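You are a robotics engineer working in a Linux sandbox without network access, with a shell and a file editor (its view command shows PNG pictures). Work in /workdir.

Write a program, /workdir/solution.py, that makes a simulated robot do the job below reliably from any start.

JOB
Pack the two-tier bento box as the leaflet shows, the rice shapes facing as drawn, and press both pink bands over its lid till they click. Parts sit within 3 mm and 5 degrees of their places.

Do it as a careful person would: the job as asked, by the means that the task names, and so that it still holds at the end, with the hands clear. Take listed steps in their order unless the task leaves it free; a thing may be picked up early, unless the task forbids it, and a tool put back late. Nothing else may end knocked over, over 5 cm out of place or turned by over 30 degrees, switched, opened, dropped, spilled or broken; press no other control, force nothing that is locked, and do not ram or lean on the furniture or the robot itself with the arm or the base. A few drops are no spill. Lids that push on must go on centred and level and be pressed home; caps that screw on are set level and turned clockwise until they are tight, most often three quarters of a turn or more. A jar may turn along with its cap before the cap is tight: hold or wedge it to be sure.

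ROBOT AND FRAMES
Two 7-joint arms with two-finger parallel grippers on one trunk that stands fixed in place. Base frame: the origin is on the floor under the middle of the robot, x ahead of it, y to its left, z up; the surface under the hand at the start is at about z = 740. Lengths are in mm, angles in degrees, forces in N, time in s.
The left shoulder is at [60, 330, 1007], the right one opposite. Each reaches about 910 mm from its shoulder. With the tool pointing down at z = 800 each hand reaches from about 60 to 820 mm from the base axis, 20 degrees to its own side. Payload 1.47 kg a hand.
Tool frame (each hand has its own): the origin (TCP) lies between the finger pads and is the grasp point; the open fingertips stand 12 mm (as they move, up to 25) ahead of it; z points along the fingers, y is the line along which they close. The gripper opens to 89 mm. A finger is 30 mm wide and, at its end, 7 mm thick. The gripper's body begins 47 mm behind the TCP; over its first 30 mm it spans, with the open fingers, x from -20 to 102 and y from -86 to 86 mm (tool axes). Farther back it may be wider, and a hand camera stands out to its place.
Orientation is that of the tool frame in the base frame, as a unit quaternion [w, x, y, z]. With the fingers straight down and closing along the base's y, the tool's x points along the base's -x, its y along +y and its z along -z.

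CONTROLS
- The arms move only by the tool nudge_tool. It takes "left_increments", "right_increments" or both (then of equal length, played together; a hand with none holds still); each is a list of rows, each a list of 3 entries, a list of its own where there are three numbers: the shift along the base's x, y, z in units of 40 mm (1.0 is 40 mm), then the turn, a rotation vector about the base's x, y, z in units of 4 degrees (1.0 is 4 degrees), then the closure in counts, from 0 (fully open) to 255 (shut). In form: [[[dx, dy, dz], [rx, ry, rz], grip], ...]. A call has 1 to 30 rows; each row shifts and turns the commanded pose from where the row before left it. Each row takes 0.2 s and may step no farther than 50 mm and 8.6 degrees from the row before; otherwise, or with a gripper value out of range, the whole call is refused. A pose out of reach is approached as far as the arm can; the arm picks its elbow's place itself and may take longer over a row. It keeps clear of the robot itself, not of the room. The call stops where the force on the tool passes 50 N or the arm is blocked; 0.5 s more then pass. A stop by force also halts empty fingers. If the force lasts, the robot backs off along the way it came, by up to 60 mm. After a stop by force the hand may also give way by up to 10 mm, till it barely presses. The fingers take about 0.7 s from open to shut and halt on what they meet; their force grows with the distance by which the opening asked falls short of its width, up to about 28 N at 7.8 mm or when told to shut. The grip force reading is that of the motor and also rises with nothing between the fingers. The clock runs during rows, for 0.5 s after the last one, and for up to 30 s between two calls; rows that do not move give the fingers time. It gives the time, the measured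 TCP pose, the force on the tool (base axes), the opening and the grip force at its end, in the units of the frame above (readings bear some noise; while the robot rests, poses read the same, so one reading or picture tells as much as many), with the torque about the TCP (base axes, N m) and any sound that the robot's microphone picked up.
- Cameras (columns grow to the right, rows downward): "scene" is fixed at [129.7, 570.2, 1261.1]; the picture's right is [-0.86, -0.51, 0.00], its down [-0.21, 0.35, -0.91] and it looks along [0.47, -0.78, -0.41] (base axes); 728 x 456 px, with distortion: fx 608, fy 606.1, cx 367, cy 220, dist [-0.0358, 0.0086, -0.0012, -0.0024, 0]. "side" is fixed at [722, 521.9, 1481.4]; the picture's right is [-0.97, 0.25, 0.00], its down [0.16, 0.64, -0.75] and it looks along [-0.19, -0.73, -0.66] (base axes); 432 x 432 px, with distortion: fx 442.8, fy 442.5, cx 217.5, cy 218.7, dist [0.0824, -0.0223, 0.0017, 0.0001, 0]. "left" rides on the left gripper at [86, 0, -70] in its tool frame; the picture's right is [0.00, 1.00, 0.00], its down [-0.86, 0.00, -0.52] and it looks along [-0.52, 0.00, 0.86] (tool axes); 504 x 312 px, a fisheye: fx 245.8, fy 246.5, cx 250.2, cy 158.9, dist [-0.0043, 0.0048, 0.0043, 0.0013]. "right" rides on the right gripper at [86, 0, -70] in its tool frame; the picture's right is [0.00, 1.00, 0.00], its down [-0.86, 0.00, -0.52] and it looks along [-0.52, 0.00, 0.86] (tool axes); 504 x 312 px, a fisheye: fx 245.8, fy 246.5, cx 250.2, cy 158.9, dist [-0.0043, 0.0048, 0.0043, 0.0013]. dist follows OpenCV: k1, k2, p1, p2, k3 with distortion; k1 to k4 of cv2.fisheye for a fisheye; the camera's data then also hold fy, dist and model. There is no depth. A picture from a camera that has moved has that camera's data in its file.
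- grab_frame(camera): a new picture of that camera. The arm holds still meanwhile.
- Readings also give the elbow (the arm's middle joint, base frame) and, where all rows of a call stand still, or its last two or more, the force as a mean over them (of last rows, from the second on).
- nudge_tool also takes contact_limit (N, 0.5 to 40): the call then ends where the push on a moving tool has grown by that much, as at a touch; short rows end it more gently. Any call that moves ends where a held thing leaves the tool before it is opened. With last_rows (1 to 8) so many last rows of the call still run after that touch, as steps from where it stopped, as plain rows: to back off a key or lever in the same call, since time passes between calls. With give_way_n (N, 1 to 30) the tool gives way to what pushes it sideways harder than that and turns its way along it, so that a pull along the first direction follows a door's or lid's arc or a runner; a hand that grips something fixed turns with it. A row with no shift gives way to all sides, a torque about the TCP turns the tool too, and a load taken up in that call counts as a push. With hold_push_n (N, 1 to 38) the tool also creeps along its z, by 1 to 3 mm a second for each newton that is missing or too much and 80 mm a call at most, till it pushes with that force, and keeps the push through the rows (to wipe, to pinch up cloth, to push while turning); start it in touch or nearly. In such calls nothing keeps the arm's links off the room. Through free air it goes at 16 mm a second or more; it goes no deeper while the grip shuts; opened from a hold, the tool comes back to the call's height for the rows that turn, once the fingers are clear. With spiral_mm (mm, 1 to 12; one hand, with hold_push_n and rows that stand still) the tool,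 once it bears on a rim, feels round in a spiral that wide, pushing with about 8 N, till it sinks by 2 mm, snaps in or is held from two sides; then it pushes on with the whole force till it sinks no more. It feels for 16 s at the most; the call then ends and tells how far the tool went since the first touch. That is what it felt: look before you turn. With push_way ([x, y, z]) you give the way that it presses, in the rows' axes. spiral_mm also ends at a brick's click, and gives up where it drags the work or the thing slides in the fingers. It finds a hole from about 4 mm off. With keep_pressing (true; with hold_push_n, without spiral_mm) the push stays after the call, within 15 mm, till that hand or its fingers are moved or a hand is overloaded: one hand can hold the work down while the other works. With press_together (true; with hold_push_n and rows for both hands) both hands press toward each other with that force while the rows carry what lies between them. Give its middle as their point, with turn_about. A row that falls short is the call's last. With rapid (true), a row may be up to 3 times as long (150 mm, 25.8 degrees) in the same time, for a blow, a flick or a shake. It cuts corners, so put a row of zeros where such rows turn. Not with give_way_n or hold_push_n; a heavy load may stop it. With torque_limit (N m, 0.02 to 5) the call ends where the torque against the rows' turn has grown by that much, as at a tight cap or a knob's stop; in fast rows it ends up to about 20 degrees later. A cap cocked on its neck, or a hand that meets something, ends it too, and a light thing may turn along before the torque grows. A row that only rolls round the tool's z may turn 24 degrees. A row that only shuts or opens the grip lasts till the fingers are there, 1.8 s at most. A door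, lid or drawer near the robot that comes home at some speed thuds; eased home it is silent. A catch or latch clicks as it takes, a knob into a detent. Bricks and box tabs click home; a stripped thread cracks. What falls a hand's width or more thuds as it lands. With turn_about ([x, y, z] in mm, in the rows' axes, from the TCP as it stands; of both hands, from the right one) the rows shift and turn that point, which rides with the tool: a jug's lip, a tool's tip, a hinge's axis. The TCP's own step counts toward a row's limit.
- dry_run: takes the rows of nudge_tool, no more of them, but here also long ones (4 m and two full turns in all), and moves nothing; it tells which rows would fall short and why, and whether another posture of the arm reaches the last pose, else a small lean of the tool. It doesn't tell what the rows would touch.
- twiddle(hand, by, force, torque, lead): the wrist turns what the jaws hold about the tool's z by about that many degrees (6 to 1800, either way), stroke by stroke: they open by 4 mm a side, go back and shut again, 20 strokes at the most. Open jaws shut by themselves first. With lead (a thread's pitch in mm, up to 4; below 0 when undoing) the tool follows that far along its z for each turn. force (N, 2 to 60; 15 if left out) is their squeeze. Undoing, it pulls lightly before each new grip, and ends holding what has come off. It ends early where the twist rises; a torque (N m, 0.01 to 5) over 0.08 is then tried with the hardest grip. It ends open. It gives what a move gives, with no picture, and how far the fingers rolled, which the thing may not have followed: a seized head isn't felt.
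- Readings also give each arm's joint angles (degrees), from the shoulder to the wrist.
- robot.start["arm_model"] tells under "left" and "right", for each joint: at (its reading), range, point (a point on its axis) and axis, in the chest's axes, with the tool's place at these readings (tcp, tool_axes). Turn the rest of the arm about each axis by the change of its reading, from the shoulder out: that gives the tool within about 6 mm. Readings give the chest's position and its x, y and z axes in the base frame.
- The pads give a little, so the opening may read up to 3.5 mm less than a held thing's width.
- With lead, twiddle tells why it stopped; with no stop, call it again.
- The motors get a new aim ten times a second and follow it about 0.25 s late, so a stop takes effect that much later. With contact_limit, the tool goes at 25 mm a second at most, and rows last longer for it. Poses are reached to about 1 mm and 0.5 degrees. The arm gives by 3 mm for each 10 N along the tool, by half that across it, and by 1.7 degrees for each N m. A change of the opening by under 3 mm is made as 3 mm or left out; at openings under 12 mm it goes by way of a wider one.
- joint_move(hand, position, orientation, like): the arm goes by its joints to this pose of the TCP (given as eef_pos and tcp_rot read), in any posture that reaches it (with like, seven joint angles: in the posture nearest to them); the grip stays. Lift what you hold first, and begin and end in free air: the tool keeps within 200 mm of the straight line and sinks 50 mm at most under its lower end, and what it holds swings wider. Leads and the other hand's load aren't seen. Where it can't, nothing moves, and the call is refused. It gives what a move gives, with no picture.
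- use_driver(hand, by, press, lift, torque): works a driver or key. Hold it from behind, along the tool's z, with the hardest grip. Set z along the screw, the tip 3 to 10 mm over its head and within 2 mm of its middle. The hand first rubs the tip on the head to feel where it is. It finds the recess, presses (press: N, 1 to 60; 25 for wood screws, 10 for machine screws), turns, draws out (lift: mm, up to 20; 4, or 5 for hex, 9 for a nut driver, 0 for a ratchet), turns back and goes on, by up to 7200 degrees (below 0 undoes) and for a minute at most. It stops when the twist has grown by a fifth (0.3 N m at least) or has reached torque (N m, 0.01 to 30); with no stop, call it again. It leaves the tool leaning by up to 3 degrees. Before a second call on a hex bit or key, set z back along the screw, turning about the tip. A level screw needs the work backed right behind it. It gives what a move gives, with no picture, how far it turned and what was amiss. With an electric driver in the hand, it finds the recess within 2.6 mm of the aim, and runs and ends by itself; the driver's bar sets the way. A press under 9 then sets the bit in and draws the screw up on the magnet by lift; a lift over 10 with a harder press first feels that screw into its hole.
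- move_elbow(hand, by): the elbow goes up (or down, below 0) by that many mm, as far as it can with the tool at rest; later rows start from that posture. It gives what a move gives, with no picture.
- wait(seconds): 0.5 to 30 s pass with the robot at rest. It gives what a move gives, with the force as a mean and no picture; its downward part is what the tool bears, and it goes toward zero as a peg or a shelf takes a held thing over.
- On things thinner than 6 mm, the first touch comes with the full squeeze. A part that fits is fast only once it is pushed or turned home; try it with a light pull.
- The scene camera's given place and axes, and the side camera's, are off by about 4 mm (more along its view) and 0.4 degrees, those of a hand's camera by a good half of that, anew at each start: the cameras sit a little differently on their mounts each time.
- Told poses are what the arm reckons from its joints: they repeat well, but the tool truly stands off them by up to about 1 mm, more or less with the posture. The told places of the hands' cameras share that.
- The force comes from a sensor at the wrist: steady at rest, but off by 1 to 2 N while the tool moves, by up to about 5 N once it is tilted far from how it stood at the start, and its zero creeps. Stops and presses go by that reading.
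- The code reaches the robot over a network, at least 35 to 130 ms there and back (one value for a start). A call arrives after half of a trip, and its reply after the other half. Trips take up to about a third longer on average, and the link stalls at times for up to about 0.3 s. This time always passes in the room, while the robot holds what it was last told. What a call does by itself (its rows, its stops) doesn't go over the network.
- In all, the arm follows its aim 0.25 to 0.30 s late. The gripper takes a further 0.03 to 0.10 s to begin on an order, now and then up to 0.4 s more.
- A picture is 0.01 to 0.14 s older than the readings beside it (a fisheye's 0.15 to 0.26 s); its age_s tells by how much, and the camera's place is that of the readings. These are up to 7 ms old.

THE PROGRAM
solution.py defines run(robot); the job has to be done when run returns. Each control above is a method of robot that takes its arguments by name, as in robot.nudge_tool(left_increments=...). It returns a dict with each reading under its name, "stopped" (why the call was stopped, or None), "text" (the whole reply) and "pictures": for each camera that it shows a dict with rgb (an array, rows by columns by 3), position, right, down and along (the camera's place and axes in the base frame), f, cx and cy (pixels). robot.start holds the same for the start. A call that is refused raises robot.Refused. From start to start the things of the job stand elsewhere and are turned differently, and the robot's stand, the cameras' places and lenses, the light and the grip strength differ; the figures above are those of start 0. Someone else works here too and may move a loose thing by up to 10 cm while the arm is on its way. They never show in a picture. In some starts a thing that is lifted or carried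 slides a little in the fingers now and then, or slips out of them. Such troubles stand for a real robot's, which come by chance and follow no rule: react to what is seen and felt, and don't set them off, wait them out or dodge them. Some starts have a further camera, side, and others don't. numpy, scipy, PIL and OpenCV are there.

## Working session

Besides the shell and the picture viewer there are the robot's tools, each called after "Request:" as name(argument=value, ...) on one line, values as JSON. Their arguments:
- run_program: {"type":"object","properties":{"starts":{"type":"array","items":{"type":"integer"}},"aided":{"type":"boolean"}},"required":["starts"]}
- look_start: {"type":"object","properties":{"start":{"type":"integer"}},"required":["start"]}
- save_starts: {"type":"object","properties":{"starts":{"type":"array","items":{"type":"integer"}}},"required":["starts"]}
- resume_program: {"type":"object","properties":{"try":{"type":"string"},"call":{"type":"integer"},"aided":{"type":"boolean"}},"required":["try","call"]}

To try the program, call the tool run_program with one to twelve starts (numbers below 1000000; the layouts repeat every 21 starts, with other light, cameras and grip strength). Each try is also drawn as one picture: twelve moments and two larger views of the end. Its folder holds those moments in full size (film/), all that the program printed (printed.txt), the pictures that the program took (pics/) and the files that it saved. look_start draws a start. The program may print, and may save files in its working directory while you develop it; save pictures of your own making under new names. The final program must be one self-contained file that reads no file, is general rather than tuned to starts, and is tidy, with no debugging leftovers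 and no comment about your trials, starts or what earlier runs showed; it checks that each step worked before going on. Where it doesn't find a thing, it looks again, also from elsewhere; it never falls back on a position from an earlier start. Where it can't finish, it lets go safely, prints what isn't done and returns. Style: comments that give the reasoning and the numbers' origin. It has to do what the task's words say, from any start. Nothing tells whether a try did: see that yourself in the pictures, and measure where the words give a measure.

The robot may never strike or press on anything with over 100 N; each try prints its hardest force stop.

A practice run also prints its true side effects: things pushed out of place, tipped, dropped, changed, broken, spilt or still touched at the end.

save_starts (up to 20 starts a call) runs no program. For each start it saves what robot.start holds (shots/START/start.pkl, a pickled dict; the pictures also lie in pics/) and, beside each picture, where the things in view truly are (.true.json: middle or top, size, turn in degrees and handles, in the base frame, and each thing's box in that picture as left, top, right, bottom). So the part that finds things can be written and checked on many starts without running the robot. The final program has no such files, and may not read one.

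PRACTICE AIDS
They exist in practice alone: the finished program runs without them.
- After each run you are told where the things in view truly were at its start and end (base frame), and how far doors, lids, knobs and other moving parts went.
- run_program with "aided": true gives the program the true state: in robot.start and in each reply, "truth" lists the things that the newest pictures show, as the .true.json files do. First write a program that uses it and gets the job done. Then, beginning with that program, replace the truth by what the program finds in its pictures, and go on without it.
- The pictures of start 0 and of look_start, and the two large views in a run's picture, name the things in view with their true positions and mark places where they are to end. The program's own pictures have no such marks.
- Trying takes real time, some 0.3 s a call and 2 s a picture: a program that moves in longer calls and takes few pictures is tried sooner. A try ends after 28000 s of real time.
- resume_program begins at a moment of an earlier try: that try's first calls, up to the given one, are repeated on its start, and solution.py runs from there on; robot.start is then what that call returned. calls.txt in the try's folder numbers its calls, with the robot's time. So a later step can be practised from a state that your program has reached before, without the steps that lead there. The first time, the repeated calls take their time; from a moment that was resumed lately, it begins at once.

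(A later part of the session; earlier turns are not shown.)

```bash
cd /workdir && cat src/d_world.py; cat src/z_dev.py; cat f.sh
```

```text
# ------------------------------------------------------------------------------ finding things

CELL = 2.0
# In this order, so that what is large and plain is known before what could be mistaken for it.
KIT = (['tray'], ['box', 'tier'], ['lid'], ['band'] * 2, ['divider'] * 4, ['roll'] * 2, ['pot'], ['heart'] * 2,
       ['triangle', 'fish cake'], ['cup'] * 2, ['tomato'], ['meatball'])
# Kinds of much the same colour.
ALIKE = (['box', 'tier', 'lid', 'tomato'], ['band', 'heart'], ['triangle', 'fish cake'], ['roll', 'rack'],
         ['cup', 'meatball'])


def cells(x_range, y_range):
    return np.stack(np.meshgrid(np.arange(*x_range, CELL), np.arange(*y_range, CELL), indexing='ij'), -1)


def section(grid, heights, pictures, image_of, known=()):
    """The mean of what the pictures show at a layer of points, and its weight. Inside a part all
    pictures agree on its colour. Pixels that show known things are left out."""
    points = np.dstack([grid, np.broadcast_to(heights, grid.shape[:2])]).astype(np.float32)
    total = weight = np.zeros(grid.shape[:2])
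    for picture in pictures:
        mask = picture.clear.copy()
        for thing in known:
            floor = thing.kind in ('box', 'tier', 'tray')
            for piece in thing.shape.solids[floor:5]:
                picture.paint(mask, carry(thing.pose, piece), 0, 2)
        pixels = picture.pixels(points)
        steep = sample(mask, pixels) * unit(points - picture.eye)[..., 2] ** 2
        total, weight = total + steep * sample(image_of(picture), pixels), weight + steep
    return total / (weight + 1e-6), ramp(weight, 0, 1)


def stencils(shape, pose):
    """A turned shape's section from above, and a ring round it."""
    size = int(np.hypot(shape.radius, shape.height / 2) / CELL) + 8
    inside = np.zeros((2 * size + 1, 2 * size + 1), np.uint8)
    for colour, piece in shape.looks:
        if colour == shape.looks[0][0] and (piece[:, 2].max() >= shape.section or tilt_of(pose) > 50):
            corners = (carry(pose, piece - shape.middle)[:, 1::-1] / CELL + size) * 16
            cv2.fillConvexPoly(inside, cv2.convexHull(np.round(corners).astype(np.int32)), 1, shift=4)
    away = ndimage.distance_transform_edt(1 - inside) * CELL
    return inside.astype(np.float32), ((away > 4) & (away < 13)).astype(np.float32)


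def spots(shape, grid, share, weight, count, side=None):
    """The best places and turns in a section for a shape that stands, or lies on a side:
    (contrast, x, y, yaw)."""
    yaws = np.arange(0, (shape.repeat or 1) if side is None else 360, min(30, 400 / shape.radius))
    both, contrasts = np.dstack([share * weight, weight]).astype(np.float32), []
    for yaw in yaws:
        inside, ring = (cv2.filter2D(both, -1, s / s.sum(), borderType=cv2.BORDER_CONSTANT)
                        for s in stencils(shape, turn(z=yaw) if side is None else turn(z=yaw) @ side))
        contrasts.append(inside[..., 0] / (.7 * inside[..., 1] + .3) - ring[..., 0] / (ring[..., 1] + .05))
    contrast = np.max(contrasts, 0)
    i, j = np.nonzero((contrast >= ndimage.maximum_filter(contrast, 11)) & (contrast > .04))
    return [(contrast[i[k], j[k]], *grid[i[k], j[k]], yaws[np.argmax([c[i[k], j[k]] for c in contrasts])])
            for k in np.argsort(-contrast[i, j])[:count]]


def step_in(profile, width):
    """The index at which a profile rises most."""
    return np.argmax(np.convolve(np.pad(profile, width, 'edge'), np.repeat([1, -1], width), 'valid'))


def warmth(picture):
    """Wood is much redder than it is blue, wall and paper are not."""
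    return ramp(np.log((picture.rgb[..., 0] + 8) / (picture.rgb[..., 2] + 8)), .05, .35).astype(np.float32)


def credit(result):
    """A thing is taken to lean or to lie only if that fits clearly better."""
    return (result.merit * result.outlined) ** .5 * np.interp(tilt_of(result.pose), (0, 18, 50), (1, .95, .9))


def sides(thing):
    """The sides that a thing may lie on. Food may have tumbled before the job began."""
    if not thing.fallen:
        return list(thing.shape.sides) * (thing.kind in FOOD)
    return list(thing.shape.sides) + [OVER] * (thing.kind in ('cup', 'pot'))


def nearest(pictures, point, count):
    pictures = [picture for picture in pictures if picture.shows(point)]
    return sorted(pictures, key=lambda picture: np.linalg.norm(picture.eye - point))[:count]


class World:
    def __init__(self):
        self.reset()

    def reset(self):
        # Until the table has been surveyed, the hands keep well over it and well off the wall.
        self.wall, self.floor, self.left = -460.0, TABLE + 140, -np.inf
        self.things, self.sill = [Thing('leaflets', shift(850, -600, TABLE))], Thing('sill', shift(y=self.wall))

    def of(self, *kinds):
        return [thing for thing in self.things if thing.kind in kinds]

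    @contextmanager
    def without(self, things):
        everything, self.things = self.things, [thing for thing in self.things if thing not in things]
        try:
            yield
        finally:
            self.things = everything

    def area(self):
        """Where things are searched for. Once the kit is known, that is wherever a part may roll."""
        return ((225, 990), (self.wall, self.left)) if self.floor == TABLE else ((270, 990), (self.wall, 330))

    def mark_left(self):
        """Wherever parts of the kit stand, the hands have to go."""
        self.left = max([self.left] + [thing.skin[2][1] + 12 for thing in self.things[1:]])

    def between(self, point):
        """The things that might hide a point, without the one that it lies in."""
        return [thing for thing in self.things if 20 < np.linalg.norm(thing.middle - point) < 200]

    def ground(self, xy, without=None):
        """The height of what a thing would stand on there."""
        xy = np.asarray(xy, float)[..., :2]
        height = np.full(xy.shape[:-1], TABLE)
        for thing in self.of('tray', 'rack', 'box', 'tier'):
            if thing is not without:
                floor = thing.shape.bounds[0, 1]
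                inside = (np.abs((xy - thing.pose[:2, 3]) @ thing.pose[:2, :2]) < floor[:2]).all(-1)
                height = np.where(inside, np.maximum(height, thing.pose[2, 3] + floor[2]), height)
        return height

    def perch(self, thing, points):
        """By how much a thing's points have to be raised to lie on top of all that is under them."""
        low, high = points[:, :2].min(0) - 3, points[:, :2].max(0) + 3
        tops = np.full(((high - low) // 3 + 1).astype(int), TABLE)
        for other in self.things:
            under, first, last = other.skin
            if other is not thing and (first[:2] < high).all() and (last[:2] > low).all():
                under = under[((under[:, :2] > low) & (under[:, :2] < high)).all(1)]
                np.maximum.at(tops, tuple(((under[:, :2] - low) // 3).astype(int).T), under[:, 2])
        return (tops[tuple(((points[:, :2] - low) // 3).astype(int).T)] - points[:, 2]).max()

    def leaflet_gap(self, x, y, z):
        front, right = self.things[0].pose[:2, 3]
        return np.maximum(.866 * (front - x) + .5 * (z - TABLE), np.maximum(right - y, z - 1005))

    def room_gap(self, points):
        """How far points stay from the table, the wall and its window sill, the leaflets' plane
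        and the robot's trunk."""
        x, y, z = np.moveaxis(points, -1, 0)
        _, low, high = self.sill.skin
        sill = np.linalg.norm(points - np.clip(points, low, high), axis=-1)
        sill, leaflets = np.where(sill > 0, sill, -10), self.leaflet_gap(x, y, z)
        trunk = np.hypot(np.maximum(x - 20, 0), np.maximum(np.abs(y) - 150, 0)) - 90
        # The nearest of the other people's things have a low foot, and their handle in its middle.
        foreign = np.maximum(self.left + 14 * (z > TABLE + 30) - y, z - TABLE - 115)
        return np.minimum.reduce([z - self.floor, y - self.wall, sill, leaflets, foreign,
                                  np.where(z < 1150, trunk, np.inf)])

    def gap(self, pose, boxes, ignore, limit):
        """How far boxes at a pose stay from the room and the things, up to a limit."""
        corners = carry(pose, box_corners(boxes))
        gap = min(limit, self.room_gap(corners).min())
        low, high = corners.min(1) - limit, corners.max(1) + limit
        for thing in self.things + [self.sill]:
            points, first, last = thing.skin
            near = ((low < last) & (high > first)).all(1)
            if thing not in ignore and near.any():
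                points = points[((points > low[near].min(0)) & (points < high[near].max(0))).all(1)]
                points = carry(inverse(pose), points)[:, None]
                outside = np.maximum(boxes[near, 0] - points, points - boxes[near, 1])
                gaps = np.linalg.norm(np.maximum(outside, 0), axis=2) + np.minimum(outside.max(2), 0)
                gap = gaps.min(initial=gap)
        return gap

    def find_wall(self, pictures):
        """The wall on the right stands 17 mm behind the edge of the wood."""
        grid = cells((330, 800), (-720, -380))
        wood, weight = section(grid, TABLE, pictures, warmth)
        wood = (wood * weight).sum(0) / (weight.sum(0) + 1)
        self.wall = grid[0, step_in(np.maximum.accumulate(wood), 6), 1] - CELL / 2 - 17
        self.sill.pose = shift(y=self.wall)

    def find_leaflets(self, pictures):
        grid = cells((800, 980), (self.wall + 37, self.wall + 577))
        paper, _ = section(grid, TABLE + 3, pictures, lambda picture: np.log(picture.rgb[..., 2] + 8))
        front = step_in(np.median(paper[:, 100:], 1), 3)
        # Its end is the first rise that lasts for 60 mm: pale food is shorter, and farther on
        # the tier may hide a piece of it.
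        foot = ndimage.grey_opening(np.median(paper[front:front + 5], 0), 30)
        right = step_in(np.maximum.accumulate(foot), 6)
        self.things[0].pose = shift(*grid[front, right] - CELL, TABLE)

    def find_left(self, pictures):
        """Left of the kit stand other people's things, gaily coloured and up to 110 mm high."""
        grid = cells((450, 830), (self.left, self.left + 200))
        gay, weight = section(grid, TABLE + 8, pictures, lambda picture: np.maximum.reduce(
            [picture.share(colour) for colour in ('green', 'yellow', 'pink', 'blue')]), self.things)
        self.left = grid[0, (ndimage.uniform_filter(gay * weight, 5) > .5).any(0).argmax(), 1]

    def add_rack(self, pictures):
        """The dividers stand in a row in a rack, 8 mm over the table."""
        dividers = self.of('divider')
        middle = np.mean([divider.pose[:2, 3] for divider in dividers], 0)
        self.things.append(Thing('rack', shift(*middle, TABLE) @ turn(z=yaw_of(dividers[0].pose))))
        for divider in dividers:
            divider.pose = self.explain(divider, pictures, *divider.pose[:2, 3], yaw_of(divider.pose)).pose

    def clear_places(self, thing, near, rotation):
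        """Three places on the table with room round them for a thing: (x, y, cost)."""
        grid = np.mgrid[300:741:20, self.wall + 140:self.left - 90:20].reshape(2, -1).T
        others = cKDTree(np.vstack([other.skin[0][::5, :2] for other in self.things if other is not thing]))
        outline = carry(rotation, thing.shape.skin[::len(thing.shape.skin) // 60])[:, :2]
        room = others.query(grid[:, None] + outline, distance_upper_bound=100)[0].min(1)
        # Fingers need 65 mm round a part; a band is so tall that it would meet the knuckles too.
        wanted = 95 if thing.kind == 'band' else 65
        cost, places = np.maximum(wanted - room, 0) / 8 + np.linalg.norm(grid - near, axis=1) / 80, []
        # Close under a shoulder the arm is folded up too tightly to lean the hand.
        cost += sum(np.maximum(320 - np.linalg.norm(grid - at[:2], axis=1), 0) for at in SHOULDER.values()) / 10
        for _ in range(3):
            places.append((*grid[cost.argmin()], cost.min()))
            cost[np.linalg.norm(grid - places[-1][:2], axis=1) < 70] = np.inf
        return places

    def set_down(self, thing, pose):
        """The pose raised or lowered until the thing rests on the ground; by the tray's edge
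        that may be either of two heights. What has fallen may also rest on other things."""
        low = carry(pose, thing.shape.corners)[:, 2].min()
        around = carry(pose, thing.shape.middle)[:2] + [(0, 0), (12, 0), (-12, 0), (0, 12), (0, -12)]
        rises = list(np.unique(self.ground(around, thing)) - low)
        # Astride the box, a band hangs 8 mm over the table.
        if thing.fallen and thing.kind == 'band':
            rises.append(TABLE + 8 - low)
        if thing.fallen and (perch := self.perch(thing, carry(pose, thing.shape.skin))) not in rises:
            rises.append(perch)
        return [shift(z=rise) @ pose for rise in rises]

    def at_rest(self, thing, pose):
        """The pose into which a thing sinks when it is let go: onto the side that is lowest."""
        shape = thing.shape
        ways = itertools.product([np.eye(4), *shape.sides, OVER], shape.symmetries)
        side, symmetry = min(ways, key=lambda way: round(tilt_of(pose @ way[1] @ way[0].T)))
        level = turn(z=yaw_of(pose @ symmetry @ side.T)) @ side
        return self.set_down(thing, shift(*carry(pose, shape.middle)) @ level @ shift(*-shape.middle))[0]

    def refine(self, thing, start, pictures, anchor=None, reaches=NARROW):
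        """Fits a thing from a start. A divider may lean by 18 degrees in the rack's wide slots.
        Food may lean from the table onto the tray's edge, so it is tried with a free tilt too; a
        small tilt is put down to the fit."""
        if thing.kind == 'divider' and tilt_of(start) < 50:
            top = shift(*carry(start, 25 * UP)) @ turn(z=yaw_of(start))
            return max((fit(thing, pose, pictures, self.things, STANDING, reaches, anchor) for lean in (0, -18, 18)
                        for pose in self.set_down(thing, top @ turn(y=lean) @ shift(z=-25))), key=credit)
        if thing.kind not in FOOD or thing.kind in BALLS or tilt_of(start) > 50:
            return fit(thing, start, pictures, self.things, STANDING, reaches, anchor)
        free = fit(thing, start, pictures, self.things, FREE, reaches, anchor)
        upright = shift(*carry(free.pose, thing.shape.middle)) @ turn(z=yaw_of(free.pose))
        standing = max((fit(thing, pose, pictures, self.things, STANDING, reaches[1:], anchor)
                        for pose in self.set_down(thing, upright @ shift(*-thing.shape.middle))),
                       key=lambda result: result.merit)
        around, lowest = carry(free.pose, thing.shape.corners * 1.6), carry(free.pose, thing.shape.corners)[:, 2].min()
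        propped = np.ptp(self.ground(around)) > 0 and abs(lowest - TABLE) < 4.5
        return free if propped and 8 < tilt_of(free.pose) < 45 and free.merit > 1.05 * standing.merit else standing

    def explain(self, thing, pictures, x, y, yaw):
        """The best fit for a thing at a spot: standing, lying or, if it fell among others, askew."""
        shape = thing.shape
        standing = [turn(z=yaw + more) for more in range(0, shape.repeat * (thing.kind in FOOD) or 1, 40)]
        lying = [turn(z=yaw + more) @ side for more in range(0, 360, 30) for side in sides(thing)]
        pictures = nearest(pictures, np.array([x, y, TABLE + shape.section]), 8)

        def best(turns, count):
            rough = [fit(thing, start, pictures[:3], self.things, ROUGH, (9, 6, 3, 2)) for t in turns
                     for start in self.set_down(thing, shift(x, y) @ t @ shift(*-shape.middle))]
            return sorted(rough, key=lambda result: -result.merit)[:count]

        roughs = best(standing, 3) + best(lying, 1 + 2 * thing.fallen)
        starts = [start for rough in roughs for start in self.set_down(thing, rough.pose)]
        # The pot's bright cap leads the fit, and its dull body may be on either side of that or on top.
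        if thing.kind == 'pot':
            for start in [start for start in starts if tilt_of(start) > 50]:
                starts.append(self.at_rest(thing, start @ about(23 * UP, OVER)))
                starts += self.set_down(thing, shift(*carry(start, 23 * UP)) @ OVER) * thing.fallen
        level = max((self.refine(thing, start, pictures) for start in starts), key=credit)
        if not thing.fallen or self.gap(shift(z=12) @ level.pose, shape.bounds, (thing,), 10) >= 10:
            return level
        askew = max((fit(thing, rough.pose, pictures, self.things, FREE, (12, 9, 9, 6, 4, 2.5, 2, 2))
                     for rough in roughs), key=lambda result: result.merit)
        return askew if askew.merit > 1.2 * level.merit else level

    def sightings(self, kind, pictures, area, count, fallen=False):
        """What looks like a thing of a kind in an area (x and y ranges) and is not known yet,
        the likeliest first. The leaflet's drawings of the parts seem to lie behind it."""
        shape, grid, places, found = SHAPES[kind], cells(*area), [], []
        floors = [self.ground(grid) if kind in FOOD or fallen and kind == 'divider' else TABLE]
        known = self.things
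        if fallen:
            # It may lie on a rim or on the lid, or in front of things that are of another colour.
            floors += [TABLE + 45, TABLE + 90]
            known = [thing for thing in known if any({kind, thing.kind} <= set(alike) for alike in ALIKE + ([kind],))]
        # Food that lies looks much like food that stands; a divider or a band does not.
        for side, floor in itertools.product([None] + list(shape.sides[:fallen and kind not in FOOD]), floors):
            heights = floor + (shape.section if side is None else np.ptp(carry(side, shape.corners)[:, 2]))
            share, weight = section(grid, heights, pictures, lambda p: p.share(shape.looks[0][0]), known)
            share *= self.leaflet_gap(*grid.transpose(2, 0, 1), heights) > 0
            places += spots(shape, grid, share, weight, count, side)
        places = sorted(places, reverse=True)[:count]
        for contrast, x, y, yaw in places:
            if contrast > .45 * places[0][0]:
                thing = Thing(kind, shift(x, y, TABLE))
                thing.fallen = fallen
                best = self.explain(thing, pictures, x, y, yaw)
                # Other people's things on the left include some that look much like food.
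                thing.pose, thing.score = best.pose, best.merit * (.4 if kind in FOOD and y > self.left else 1)
                taken = any(np.linalg.norm(other.middle - thing.middle) < 16 and other.kind not in ('tray', 'rack')
                            and .75 < other.shape.radius / shape.radius < 1.33 for other in self.things)
                if thing.score > .04 and self.leaflet_gap(*thing.middle) > 0 and not taken:
                    found.append(thing)
        return sorted(found, key=lambda thing: -thing.score)

    def search(self, kinds, pictures):
        """Kinds that share a colour are searched for together: the best sharing out of the spots wins."""
        options = {kind: [None] + self.sightings(kind, pictures, self.area(), len(kinds) + 3) for kind in set(kinds)}
        choices = ([thing for thing in choice if thing] for choice in itertools.product(*map(options.get, kinds)))
        return max((choice for choice in choices
                    if all(np.linalg.norm(a.middle - b.middle) > 22 for a, b in itertools.combinations(choice, 2))),
                   key=lambda choice: sum(thing.score for thing in choice))

    def search_again(self, thing, pictures, place, within):
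        """The likeliest poses, round a place, of a thing that is no longer where it was."""
        area = [(max(low, min(at, high) - within), min(high, max(at, low) + within))
                for (low, high), at in zip(self.area(), place)]
        with self.without([thing]):
            return [sighting.pose for sighting in self.sightings(thing.kind, pictures, area, 4, thing.fallen)[:2]]


# ---- dev hooks
import time as _t, traceback as _tb, pickle as _pk
_K={'bento box':'box','bento lid':'lid','cherry tomato':'tomato','green divider':'divider','heart onigiri':'heart','meatball':'meatball','omelette roll':'roll','orange food cup':'cup','triangle onigiri':'triangle','upper bento tier':'tier','fish cake':'fish cake'}
def _kind(n): return _K.get(n) or ('band' if 'band' in n else 'pot' if 'pot' in n or 'sauce' in n else n)
_S={'t':0,'truth':[],'n':0,'calls':0}
_L=open('log.txt','w')
def _log(*a): print(f"{_S['t']:.0f}s c{_S['calls']} p{_S['n']}",*a,file=_L,flush=True)
def _f(p): return f"{p[0,3]:.1f},{p[1,3]:.1f},{p[2,3]:.1f} y{yaw_of(p):.1f} t{tilt_of(p):.1f}"
def _tru(th):
    c=[t for t in _S['truth'] or [] if _kind(t['name'])==th.kind]
    if not c: return None
    m=th.middle if th.kind!='triangle' else carry(th.pose,np.array([0,4.1,13]))
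    t=min(c,key=lambda t:np.linalg.norm(t['centre']-m)); return t
def _ts(th):
    t=_tru(th)
    if not t: return ''
    e=th.middle-t['centre']
    return f"| true {t['centre']} y{t['yaw']} t{t['tilt']} err {e.round(1)}"+(f" dy{wrap(yaw_of(th.pose)-t['yaw'],th.shape.repeat):.1f}" if th.shape.repeat else '')
class _R:
    def __init__(s,r): s.r=r;s.start=r.start;s.Refused=r.Refused
    def __getattr__(s,n):
        def g(**k):
            r=getattr(s.r,n)(**k);_S['calls']+=1;_S['t']=r.get('time_s',_S['t'])
            if n=='grab_frame': _S['n']+=1;_S['truth']=r.get('truth')
            if r.get('stopped') or r.get('heard'): _log('   ..',n,(r.get('stopped') or '').replace('; the commanded pose now lies on the row\'s line, as far along as the tool got','').replace('the force on the tool changed by as much as was asked','touch'),r.get('heard') or '',[ (r[h+'_eef_pos'],r[h+'_wrist_force']) for h in('left','right') if h+'_increments' in k or k.get('hand')==h])
            return r
        return g
def _wrap(cls,name,pre=None,post=None):
    o=getattr(cls,name)
    def w(*a,**k):
        if pre: pre(*a,**k)
        r=o(*a,**k)
        if post: post(r,*a,**k)
        return r
    setattr(cls,name,w)
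_fit=fit
def fit(*a,**k):
    r=_fit(*a,**k);_S['fit']=r;return r
def _m(): r=_S['fit'];return f"m{r.merit:.2f} e{r.edges:.2f} w{r.weakest:.2f}"
_fr=[]
def _frame(r,h): _fr.append({k:v for k,v in r.items() if k!='rgb'}|{'side':h.side,'joints':h.joints,'left':h.world.left,'n':_S['n'],'truth':_S['truth'],'mount':h.mount,'white':h.white,'things':[(t.kind,t.pose) for t in h.world.things],'wall':h.world.wall})
_wrap(Hand,'frame',post=_frame)
_wrap(World,'explain',post=lambda r,*a:_S.__setitem__('ex',r))
_wrap(Job,'survey',post=lambda r,j:_log('survey wall',j.world.wall,'leaf',j.world.things[0].pose[:2,3],' '.join(f"{t.kind}:{t.score:.2f}" for t in j.world.things[1:])))
_wrap(Job,'pack',pre=lambda j,s:_log('==',s.kind,s.place))
_wrap(Job,'locate',post=lambda r,j,t:_log(' locate',t.kind,_f(t.pose),f"m{_S['ex'].merit:.2f}",_ts(t)))
_wrap(Job,'set_aside',pre=lambda j,t,*a:_log(' ASIDE',t.kind))
_wrap(Job,'make_room',pre=lambda j,t,*a:_log(' ROOM',t.kind))
_wrap(Job,'take',pre=lambda j,c:_log(' take',c.hand.side,_f(c.thing.pose@inverse(c.held)@DOWN),np.array(c.jaws)))
_wrap(Hand,'grasp',pre=lambda h,t,*a:_log('  hover',_f(t.pose),_m(),_ts(t)),post=lambda r,h,*a:_log('  grip',h.opening,h.squeeze,h.force))
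_wrap(Job,'check_load',pre=lambda j:j.hand.load and _S.get('ln')!=_S['n'] and (_S.__setitem__('ln',_S['n']) or _log('  load',j.hand.opening,j.hand.squeeze,_ts(j.hand.load) if j.plan.release is not None else '')))
def _press(h,o=Hand.press):
    n=h.nudge;t=[];p=h.tool[:3,3].copy()
    def w(*a,**k): r=n(*a,**k);t.append(f"{h.tool[:3,3]-p}{h.force.round()}");return r
    h.nudge=w;r=o(h);del h.nudge;_log('  PRESS',r,*t[1::2][-6:],t[-2]);return r
Hand.press=_press
_wrap(Hand,'shut',post=lambda r,h,w:h.squeeze<1.2 and w!=24 and _log('  weak',w,h.opening,h.squeeze))
_wrap(Job,'measure_stack',post=lambda r,j,h,p:_log('  stack','' if r else 'MOVED',_f(h.pose),_m(),_ts(h)))
_wrap(Job,'let_go',pre=lambda j,*a:_log('  release',_f(j.hand.tool@j.hand.held),j.hand.force,j.hand.squeeze))
def _err(r,j,s,h,t):
    a,b=_tru(h),_tru(t);x=''
    if a and b: x=f"true {(turn(z=-yaw_of(h.pose))[:3,:3]@(np.array(b['centre'])-a['centre']-(t.kind=='triangle')*4.1*turn(z=b['yaw'])[:3,1]))[:2]-s.place[:2]} y{b['yaw']-a['yaw']} t{b['tilt']} z{b['foot_top_z'][0]}"
    _log('  RESULT',t.kind,r,_f(inverse(h.pose@shift(*s.place))@t.pose),_m() if t.kind not in BALLS else f"mo{_S['mo'][-1]:.2f}",x)
_wrap(Job,'inspect',post=lambda r,j,s,h,*a:_err(r,j,s,h,j.done[s]))
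_wrap(Job,'press_home',post=lambda r,j,t:_log(' FEEL',t.kind,r,_ts(t)))
_wrap(Job,'is_reversed',post=lambda r,j,t,w:_log(' REVERSED',t.kind,r,np.round(_S.pop('face',[]),3).tolist(),_ts(t)))
_mo=mottle
def mottle(*a): r=_mo(*a);_S['mo']=[r];return r
def _rec(f):
    def g(*a): r=f(*a);_S.setdefault('face',[]).append(r);return r
    return g
rings,roughness=_rec(rings),_rec(roughness)
_wrap(Job,'point_at',post=lambda r,j,t,s:_log('  point',t.kind,j.hand.opening,_f(r@DOWN)))
_wrap(Job,'drag',pre=lambda j,t,g:_log(' DRAG',t.kind))
_o=Setback.__init__
def _sb(s,*a): _o(s,*a);_log(' SETBACK',a[0][:60],_m() if 'fit' in _S else '')
Setback.__init__=_sb
np.set_printoptions(precision=1,suppress=True,linewidth=200)
def _gl(r,h,j):
    d=h.joints-j;e=np.linalg.norm((forward(h.side,h.joints)[1]-forward(h.side,j)[1])[0,0]);g=h.arm_gap(forward(h.side,h.joints)[1])[0]
    if e>50 or g<0 or distance(h.tool,h.aim)>4: _log('  drift',d,f"elbow {e:.0f} gap {g:.0f} off {distance(h.tool,h.aim):.1f}")
_wrap(Hand,'glide',post=_gl)
_run=run
DRILL=None
def _drop(j,lean,h):
    H=j.hand;t=H.load;x,y,_=j.world.clear_places(t,(450,-200),np.eye(4))[0]
    j.plan.step=None
    for yaw in range(0,360,45):
        g=shift(x,y,TABLE+h)@turn(z=yaw)@turn(*lean)@inverse(H.held)
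        if H.route(g): H.travel(g);break
    t.traces.insert(0,t.pose);w=j.plan.jaws;H.open(w.wide);H.shut(w.grip);_log(' FORCED',t.kind)
    try: j.recover()
    except Setback: pass
def _drill(robot):
    j=Job(robot);j.persist(j.survey);j.persist(j.bring_box);box=j.stack[0];rng=np.random.default_rng(int(abs(j.hands[0].mount[0,3])*1e3))
    for what in DRILL:
        kind=what.rstrip('!');s=next(s for s in STEPS if s.kind==kind);s=s._replace(holder='box',place=(*s.place[:2],s.place[2]+{'box':0,'tier':39,'lid':84}[s.holder]));_log('==',what)
        try:
            if what[-1]=='!':
                t=j.world.of(kind)[0];t.fallen=True;j.is_reversed=lambda *a:j.__dict__.pop('is_reversed') and True
            else:
                j.persist(j.fetch,s,box);_drop(j,(0,25) if kind in('divider','band') else 50*unit(rng.normal(size=2)),25 if kind=='divider' else 60)
            def get():
                j.resume_carry()
                if not j.hand.load: j.fetch(s,box)
            j.persist(get);t=j.plan.thing;j.persist(lambda:j.hand.load and j.put_down(j.plan.origin));t.fallen=False;t.passed_over=9
            j.picture_of(t.middle,200);_log(' DRILL',kind,_ts(t))
        except Setback: _log(' DRILL FAILED',kind)
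    j.persist(j.finish)
def run(robot):
    t0=_t.time()
    import threading,os,sys
    def bark():
        _log('WATCHDOG',''.join(_tb.format_stack(sys._current_frames()[me]))[-1500:]);_pk.dump(_fr,open('frames.pkl','wb'));os._exit(1)
    me=threading.get_ident();dog=threading.Timer(4200,bark);dog.daemon=True;dog.start()
    try: (_drill if DRILL else _run)(_R(robot))
    except Exception: _log(_tb.format_exc()[-900:]);print('CRASH',_tb.format_exc()[-100:])
    dog.cancel();_pk.dump(_fr,open('frames.pkl','wb'))
    print(f"end {_S['t']:.0f}s calls {_S['calls']} pics {_S['n']} real {_t.time()-t0:.0f}")
f () 
{ 
    awk -v a=$2 -v b=$3 '{t=$1+0} t>=a&&t<=b' runs/${RUN}_start$1/log.txt | grep -E "$4" | sed -E 's/ c[0-9]+//; s/\.0([], ])/\1/g; s/ +/ /g; s/ m[0-9.]+ e[0-9.]+ w[0-9.]+//; s/ err.*//' | cut -c1-${5:-120}
}
```

```bash
cd /workdir && RUN=056; . ./f.sh; f 86 1180 1640 "." 150 | head -150
```

```text
1192s p120 hover 737,-332.4,752 y-172.8 t82 
1194s p120 grip 30 17.5 [ 0.8 -0.4 0.7]
1215s p120 load 30 17.9 
1218s p120 release 359.5,-215.6,744.6 y-165 t14.8 [-1.1 1.4 0.8] 17.4
1220s p120 weak 36 35.6 0.0
1241s p124 locate pot 360.1,-219.7,740 y-165 t0 m0.27 
1241s p124 take right 360.1,-219.7,785.8 y180 t0 [42. 29.4 27.5 32. ]
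1249s p125 hover 360.1,-219.8,739.9 y-165 t0 
1251s p125 grip 29.7 18.6 [0.1 0. 0.5]
1262s p126 stack 340.1,-34.2,779 y-90.6 t0 | true [340, -35, 804] y89 t0
1262s p126 load 29.7 18.1 
1267s p126 release 361,-91.3,795.6 y-75.7 t12.9 [0.5 0.5 0.2] 18.1
1269s p126 weak 32 31.7 0.1
1274s p127 stack 339.8,-34.6,779 y-90.5 t0 | true [340, -35, 804] y89 t0
1274s p127 RESULT pot [0.2 0. ] -0.2,-0.1,0 y-0 t0 
1274s p127 == meatball (-56.7, 21.5, 11.5)
1274s p127 == tier (0, 0, 39)
1276s p128 stack 339.3,-34.1,779 y-90.8 t0 | true [340, -35, 804] y89 t0
1276s p128 RESULT tier [0. 0.] 0,-0,-0 y-0 t0 true [0. 0.] y179 t0 z779.0
1279s p128 point tier 0 294.3,38.6,854.3 y-90.8 t0.0
1283s p128 .. nudge_tool stopped in row 15 (right hand): touch [([293.8, 38.7, 854.1], [0.2, 0.4, 1])]
1285s p128 point tier 0 384.3,-106.7,854.3 y-90.8 t0.0
1289s p128 .. nudge_tool stopped in row 15 (right hand): touch [([383.9, -106.8, 854], [0.2, 0.3, 1])]
1290s p128 FEEL tier True | true [340, -35, 804] y89 t0
1293s p129 stack 340.4,-33.3,779 y-90.7 t0 | true [340, -34, 804] y89 t0
1298s p130 stack 339.9,-33.3,779 y-90.6 t0 | true [340, -34, 804] y89 t0
1305s p131 stack 340.3,-34,779 y-91 t0 | true [340, -34, 804] y89 t0
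1305s p131 RESULT meatball [5.9 0. ] -5.5,2,0 y0 t0 mo0.29 true [0.3 0.5] y-5 t76 z787.0
1305s p131 stack 340.4,-33.3,779 y-90.7 t0 | true [340, -34, 804] y89 t0
1305s p131 RESULT cup [1.1 0. ] 0.4,1,0 y-0 t0 true [0.7 1.8] y-251 t0 z789.0
1305s p131 DRAG meatball
1307s p131 point meatball 15.8 364.7,28.6,836.2 y148.3 t0.0
1308s p131 SETBACK the right hand did not get there (None)
1310s p131 == meatball (-56.7, 21.5, 11.5)
1313s p132 stack 340.4,-34.1,779 y-90.9 t0 | true [340, -34, 804] y89 t0
1317s p133 stack 339.8,-32.8,779 y-90.9 t0 | true [340, -34, 804] y89 t0
1321s p134 stack 339.8,-33.5,779 y-90.7 t0 | true [340, -34, 804] y89 t0
1321s p134 RESULT meatball [2. 0.] -2,-0,0 y0 t0 mo0.30 true [0.4 0.9] y-5 t76 z787.0
1321s p134 stack 340.4,-34.1,779 y-90.9 t0 | true [340, -34, 804] y89 t0
1321s p134 RESULT cup [1.4 0. ] 0.4,1.3,-0 y0 t0 true [0.6 1.6] y-251 t0 z789.0
1321s p134 DRAG meatball
1323s p134 point meatball 18.8 362.8,24.2,834.9 y-40.1 t0.0
1326s p134 .. nudge_tool stopped in row 5 (right hand): touch [([362.4, 24.1, 839.9], [0, 0.3, 1.3])]
1334s p135 stack 340.5,-33.4,779 y-90.8 t0 | true [340, -34, 804] y89 t0
1338s p136 stack 339.9,-33.8,779 y-90.8 t0 | true [340, -34, 804] y89 t0
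1348s p137 stack 340.4,-34.1,779 y-90.7 t0 | true [340, -34, 804] y89 t0
1348s p137 RESULT meatball [3. 0.] -1.6,2.6,0 y0 t0 mo0.30 true [-0.6 1.8] y-6 t76 z787.0
1348s p137 stack 340.5,-33.4,779 y-90.8 t0 | true [340, -34, 804] y89 t0
1348s p137 stack 339.9,-33.8,779 y-90.8 t0 | true [340, -34, 804] y89 t0
1348s p137 RESULT cup [1.8 0. ] -0,1.8,-0 y-0 t0 true [-0.3 2.7] y-251 t0 z789.0
1348s p137 DRAG meatball
1351s p137 point meatball 0 364.8,24.1,837.8 y109 t0.0
1354s p137 .. nudge_tool stopped in row 5 (right hand): touch [([365.1, 24.8, 842.3], [-0.1, 0.1, 1.2])]
1368s p138 stack 340.4,-33.3,779 y-90.7 t0 | true [340, -34, 804] y89 t0
1372s p139 stack 339.7,-33.7,779 y-90.8 t0 | true [340, -34, 804] y89 t0
1372s p139 RESULT meatball [1.3 0. ] -0.9,-0.9,-0 y0 t0 mo0.22 true [ 1.4 -1.3] y-6 t76 z787.0
1372s p139 stack 340.4,-33.3,779 y-90.7 t0 | true [340, -34, 804] y89 t0
1372s p139 stack 339.7,-33.7,779 y-90.8 t0 | true [340, -34, 804] y89 t0
1381s p140 stack 340.7,-34.2,779 y-90.8 t0 | true [340, -34, 804] y89 t0
1381s p140 RESULT cup [3.3 0. ] 2.8,-1.8,0 y-0 t0 true [ 2.7 -1.2] y-251 t0 z789.0
1381s p140 DRAG meatball
1384s p140 point meatball 18.5 362.1,23.2,835 y124.6 t0.0
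1387s p140 .. nudge_tool stopped in row 5 (right hand): touch [([361.7, 23.8, 841], [0.1, -0.2, 1.3])]
1399s p141 stack 341.3,-32.7,779 y-91.3 t0 | true [341, -34, 804] y89 t0
1403s p142 stack 340.9,-33.2,779 y-91.3 t0 | true [341, -34, 804] y89 t0
1403s p142 RESULT meatball [1. 0.] -1,-0.3,-0 y0 t0 mo0.29 true [ 1.2 -0.8] y-6 t76 z787.0
1403s p142 stack 341.3,-32.7,779 y-91.3 t0 | true [341, -34, 804] y89 t0
1403s p142 stack 340.9,-33.2,779 y-91.3 t0 | true [341, -34, 804] y89 t0
1412s p143 stack 341.7,-33.6,779 y-91.3 t0 | true [341, -34, 804] y89 t0
1412s p143 RESULT cup [3.1 0. ] 2.7,-1.5,0 y-0 t0 true [ 1.5 -0.8] y-252 t0 z789.0
1412s p143 DRAG meatball
1416s p143 point meatball 18.5 364.2,23.6,835 y131.8 t0.0
1417s p143 SETBACK the right hand did not get there (None)
1419s p143 == meatball (-56.7, 21.5, 11.5)
1422s p144 stack 341.4,-33.4,779 y-91.5 t0 | true [341, -34, 804] y89 t0
1426s p145 stack 341.1,-32.3,779 y-91.5 t0 | true [341, -34, 804] y89 t0
1430s p146 stack 341.1,-32.5,779 y-91.4 t0 | true [341, -34, 804] y89 t0
1430s p146 RESULT meatball [2.6 0. ] -2.2,-1.3,-0 y0 t0 mo0.26 true [ 1.2 -1.9] y-6 t76 z787.0
1430s p146 stack 341.4,-33.4,779 y-91.5 t0 | true [341, -34, 804] y89 t0
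1430s p146 stack 341.1,-32.3,779 y-91.5 t0 | true [341, -34, 804] y89 t0
1430s p146 stack 341.1,-32.5,779 y-91.4 t0 | true [341, -34, 804] y89 t0
1430s p146 RESULT cup [3.2 0. ] 2.8,-1.6,-0 y-0 t0 true [ 1.5 -0.9] y-252 t0 z789.0
1430s p146 DRAG meatball
1432s p146 point meatball 18.5 362.8,25.9,835 y-79.1 t0.0
1435s p146 .. nudge_tool stopped in row 5 (right hand): touch [([362.5, 26.2, 839], [-0.2, -0.2, 1.5])]
1443s p147 stack 342.8,-32.4,779 y-92.1 t0 | true [343, -33, 804] y88 t0
1448s p148 stack 342.3,-33.2,779 y-92.2 t0 | true [343, -33, 804] y88 t0
1457s p149 stack 343.1,-33.2,779 y-92.3 t0 | true [343, -33, 804] y88 t0
1457s p149 RESULT meatball [2.1 0. ] 1.7,-1.1,0 y-0 t0 mo0.29 true [ 1.9 -1.7] y-6 t76 z787.0
1457s p149 stack 342.7,-32.4,779 y-92.1 t0 | true [343, -33, 804] y88 t0
1457s p149 stack 342.3,-33.2,779 y-92.2 t0 | true [343, -33, 804] y88 t0
1457s p149 stack 343.1,-33.2,779 y-92.3 t0 | true [343, -33, 804] y88 t0
1457s p149 RESULT cup [3.4 0. ] 3,-1.7,0 y0 t0 true [ 3.2 -1.7] y-252 t0 z789.0
1457s p149 DRAG meatball
1461s p149 point meatball 18.5 365.7,21,835 y146.6 t0.0
1463s p149 .. nudge_tool stopped in row 5 (right hand): touch [([365.8, 21.4, 839.7], [-0.1, 0.5, 1.7])]
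1475s p150 stack 342.5,-32.4,779 y-92.3 t0 | true [343, -33, 804] y88 t0
1475s p150 RESULT meatball [0.9 0. ] -0.9,0.3,0 y0 t0 mo0.28 true [-0.2 -0.7] y-6 t76 z787.0
1475s p150 stack 342.5,-32.4,779 y-92.3 t0 | true [343, -33, 804] y88 t0
1475s p150 RESULT cup [1.2 0. ] 1.2,-0.4,0 y0 t0 true [ 1.1 -0.7] y-252 t0 z789.0
1475s p150 == tomato (-56.7, -21.5, 11.5)
1479s p151 stack 342.5,-32.6,779 y-92.4 t0 | true [343, -33, 804] y88 t0
1479s p151 RESULT tomato [0.3 0. ] -0.3,0,0 y-0 t0 mo0.37 true [0.5 0.1] y-80 t0 z793.0
1479s p151 stack 342.5,-32.6,779 y-92.4 t0 | true [343, -33, 804] y88 t0
1479s p151 RESULT cup [0.3 0. ] -0.1,-0.3,0 y0 t0 true [-0.2 0.1] y-213 t0 z789.0
1479s p151 == roll (0, 21.5, 10)
1482s p152 stack 342.6,-33,779 y-92.3 t0 | true [343, -33, 804] y88 t0
1482s p152 RESULT roll [0.6 0. ] 0.5,-0.4,0 y-0 t0 true [ 1.2 -0.4] y-132 t0 z789.0
1482s p152 == roll (0, -21.5, 10)
1485s p153 stack 342.3,-33,779 y-92.2 t0 | true [343, -33, 804] y88 t0
1485s p153 RESULT roll [1.1 0. ] -0.1,1.1,0 y0 t0 true [0.8 0.5] y-98 t0 z789.0
1485s p153 == fish cake (57, -21, 10)
1488s p154 stack 342.3,-33.5,779 y-92.2 t0 | true [343, -33, 804] y88 t0
1496s p155 stack 342.9,-34.1,779 y-92.3 t0 | true [343, -33, 804] y88 t0
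1496s p155 RESULT fish cake [1.8 0. ] 0.5,1.7,0 y-0 t0 
1496s p155 == lid (0, 0, 45)
1520s p159 locate lid 800.4,-224.2,740 y88.1 t0 m0.21 | true [800, -225, 760] y-92 t0
1520s p159 take right 794.4,-224,787.2 y178.1 t15 [66 48 0 58]
1528s p160 hover 800.6,-223.7,740.1 y87.8 t0 | true [800, -225, 760] y-92 t0
1531s p160 grip 47.9 27.9 [0.2 0.5 0.6]
1572s p165 SETBACK the box is not to be seen
1574s p165 load 47.9 27.6 | true [428, -34, 992] y-92 t0
1574s p165 == lid (0, 0, 45)
1601s p170 SETBACK the box is not to be seen
1604s p170 load 47.9 27.8 | true [428, -34, 992] y-92 t0
1604s p170 == lid (0, 0, 45)
1631s p175 SETBACK the box is not to be seen
1633s p175 load 47.9 27.9 | true [428, -35, 992] y-92 t0
1633s p175 == lid (0, 0, 45)
```

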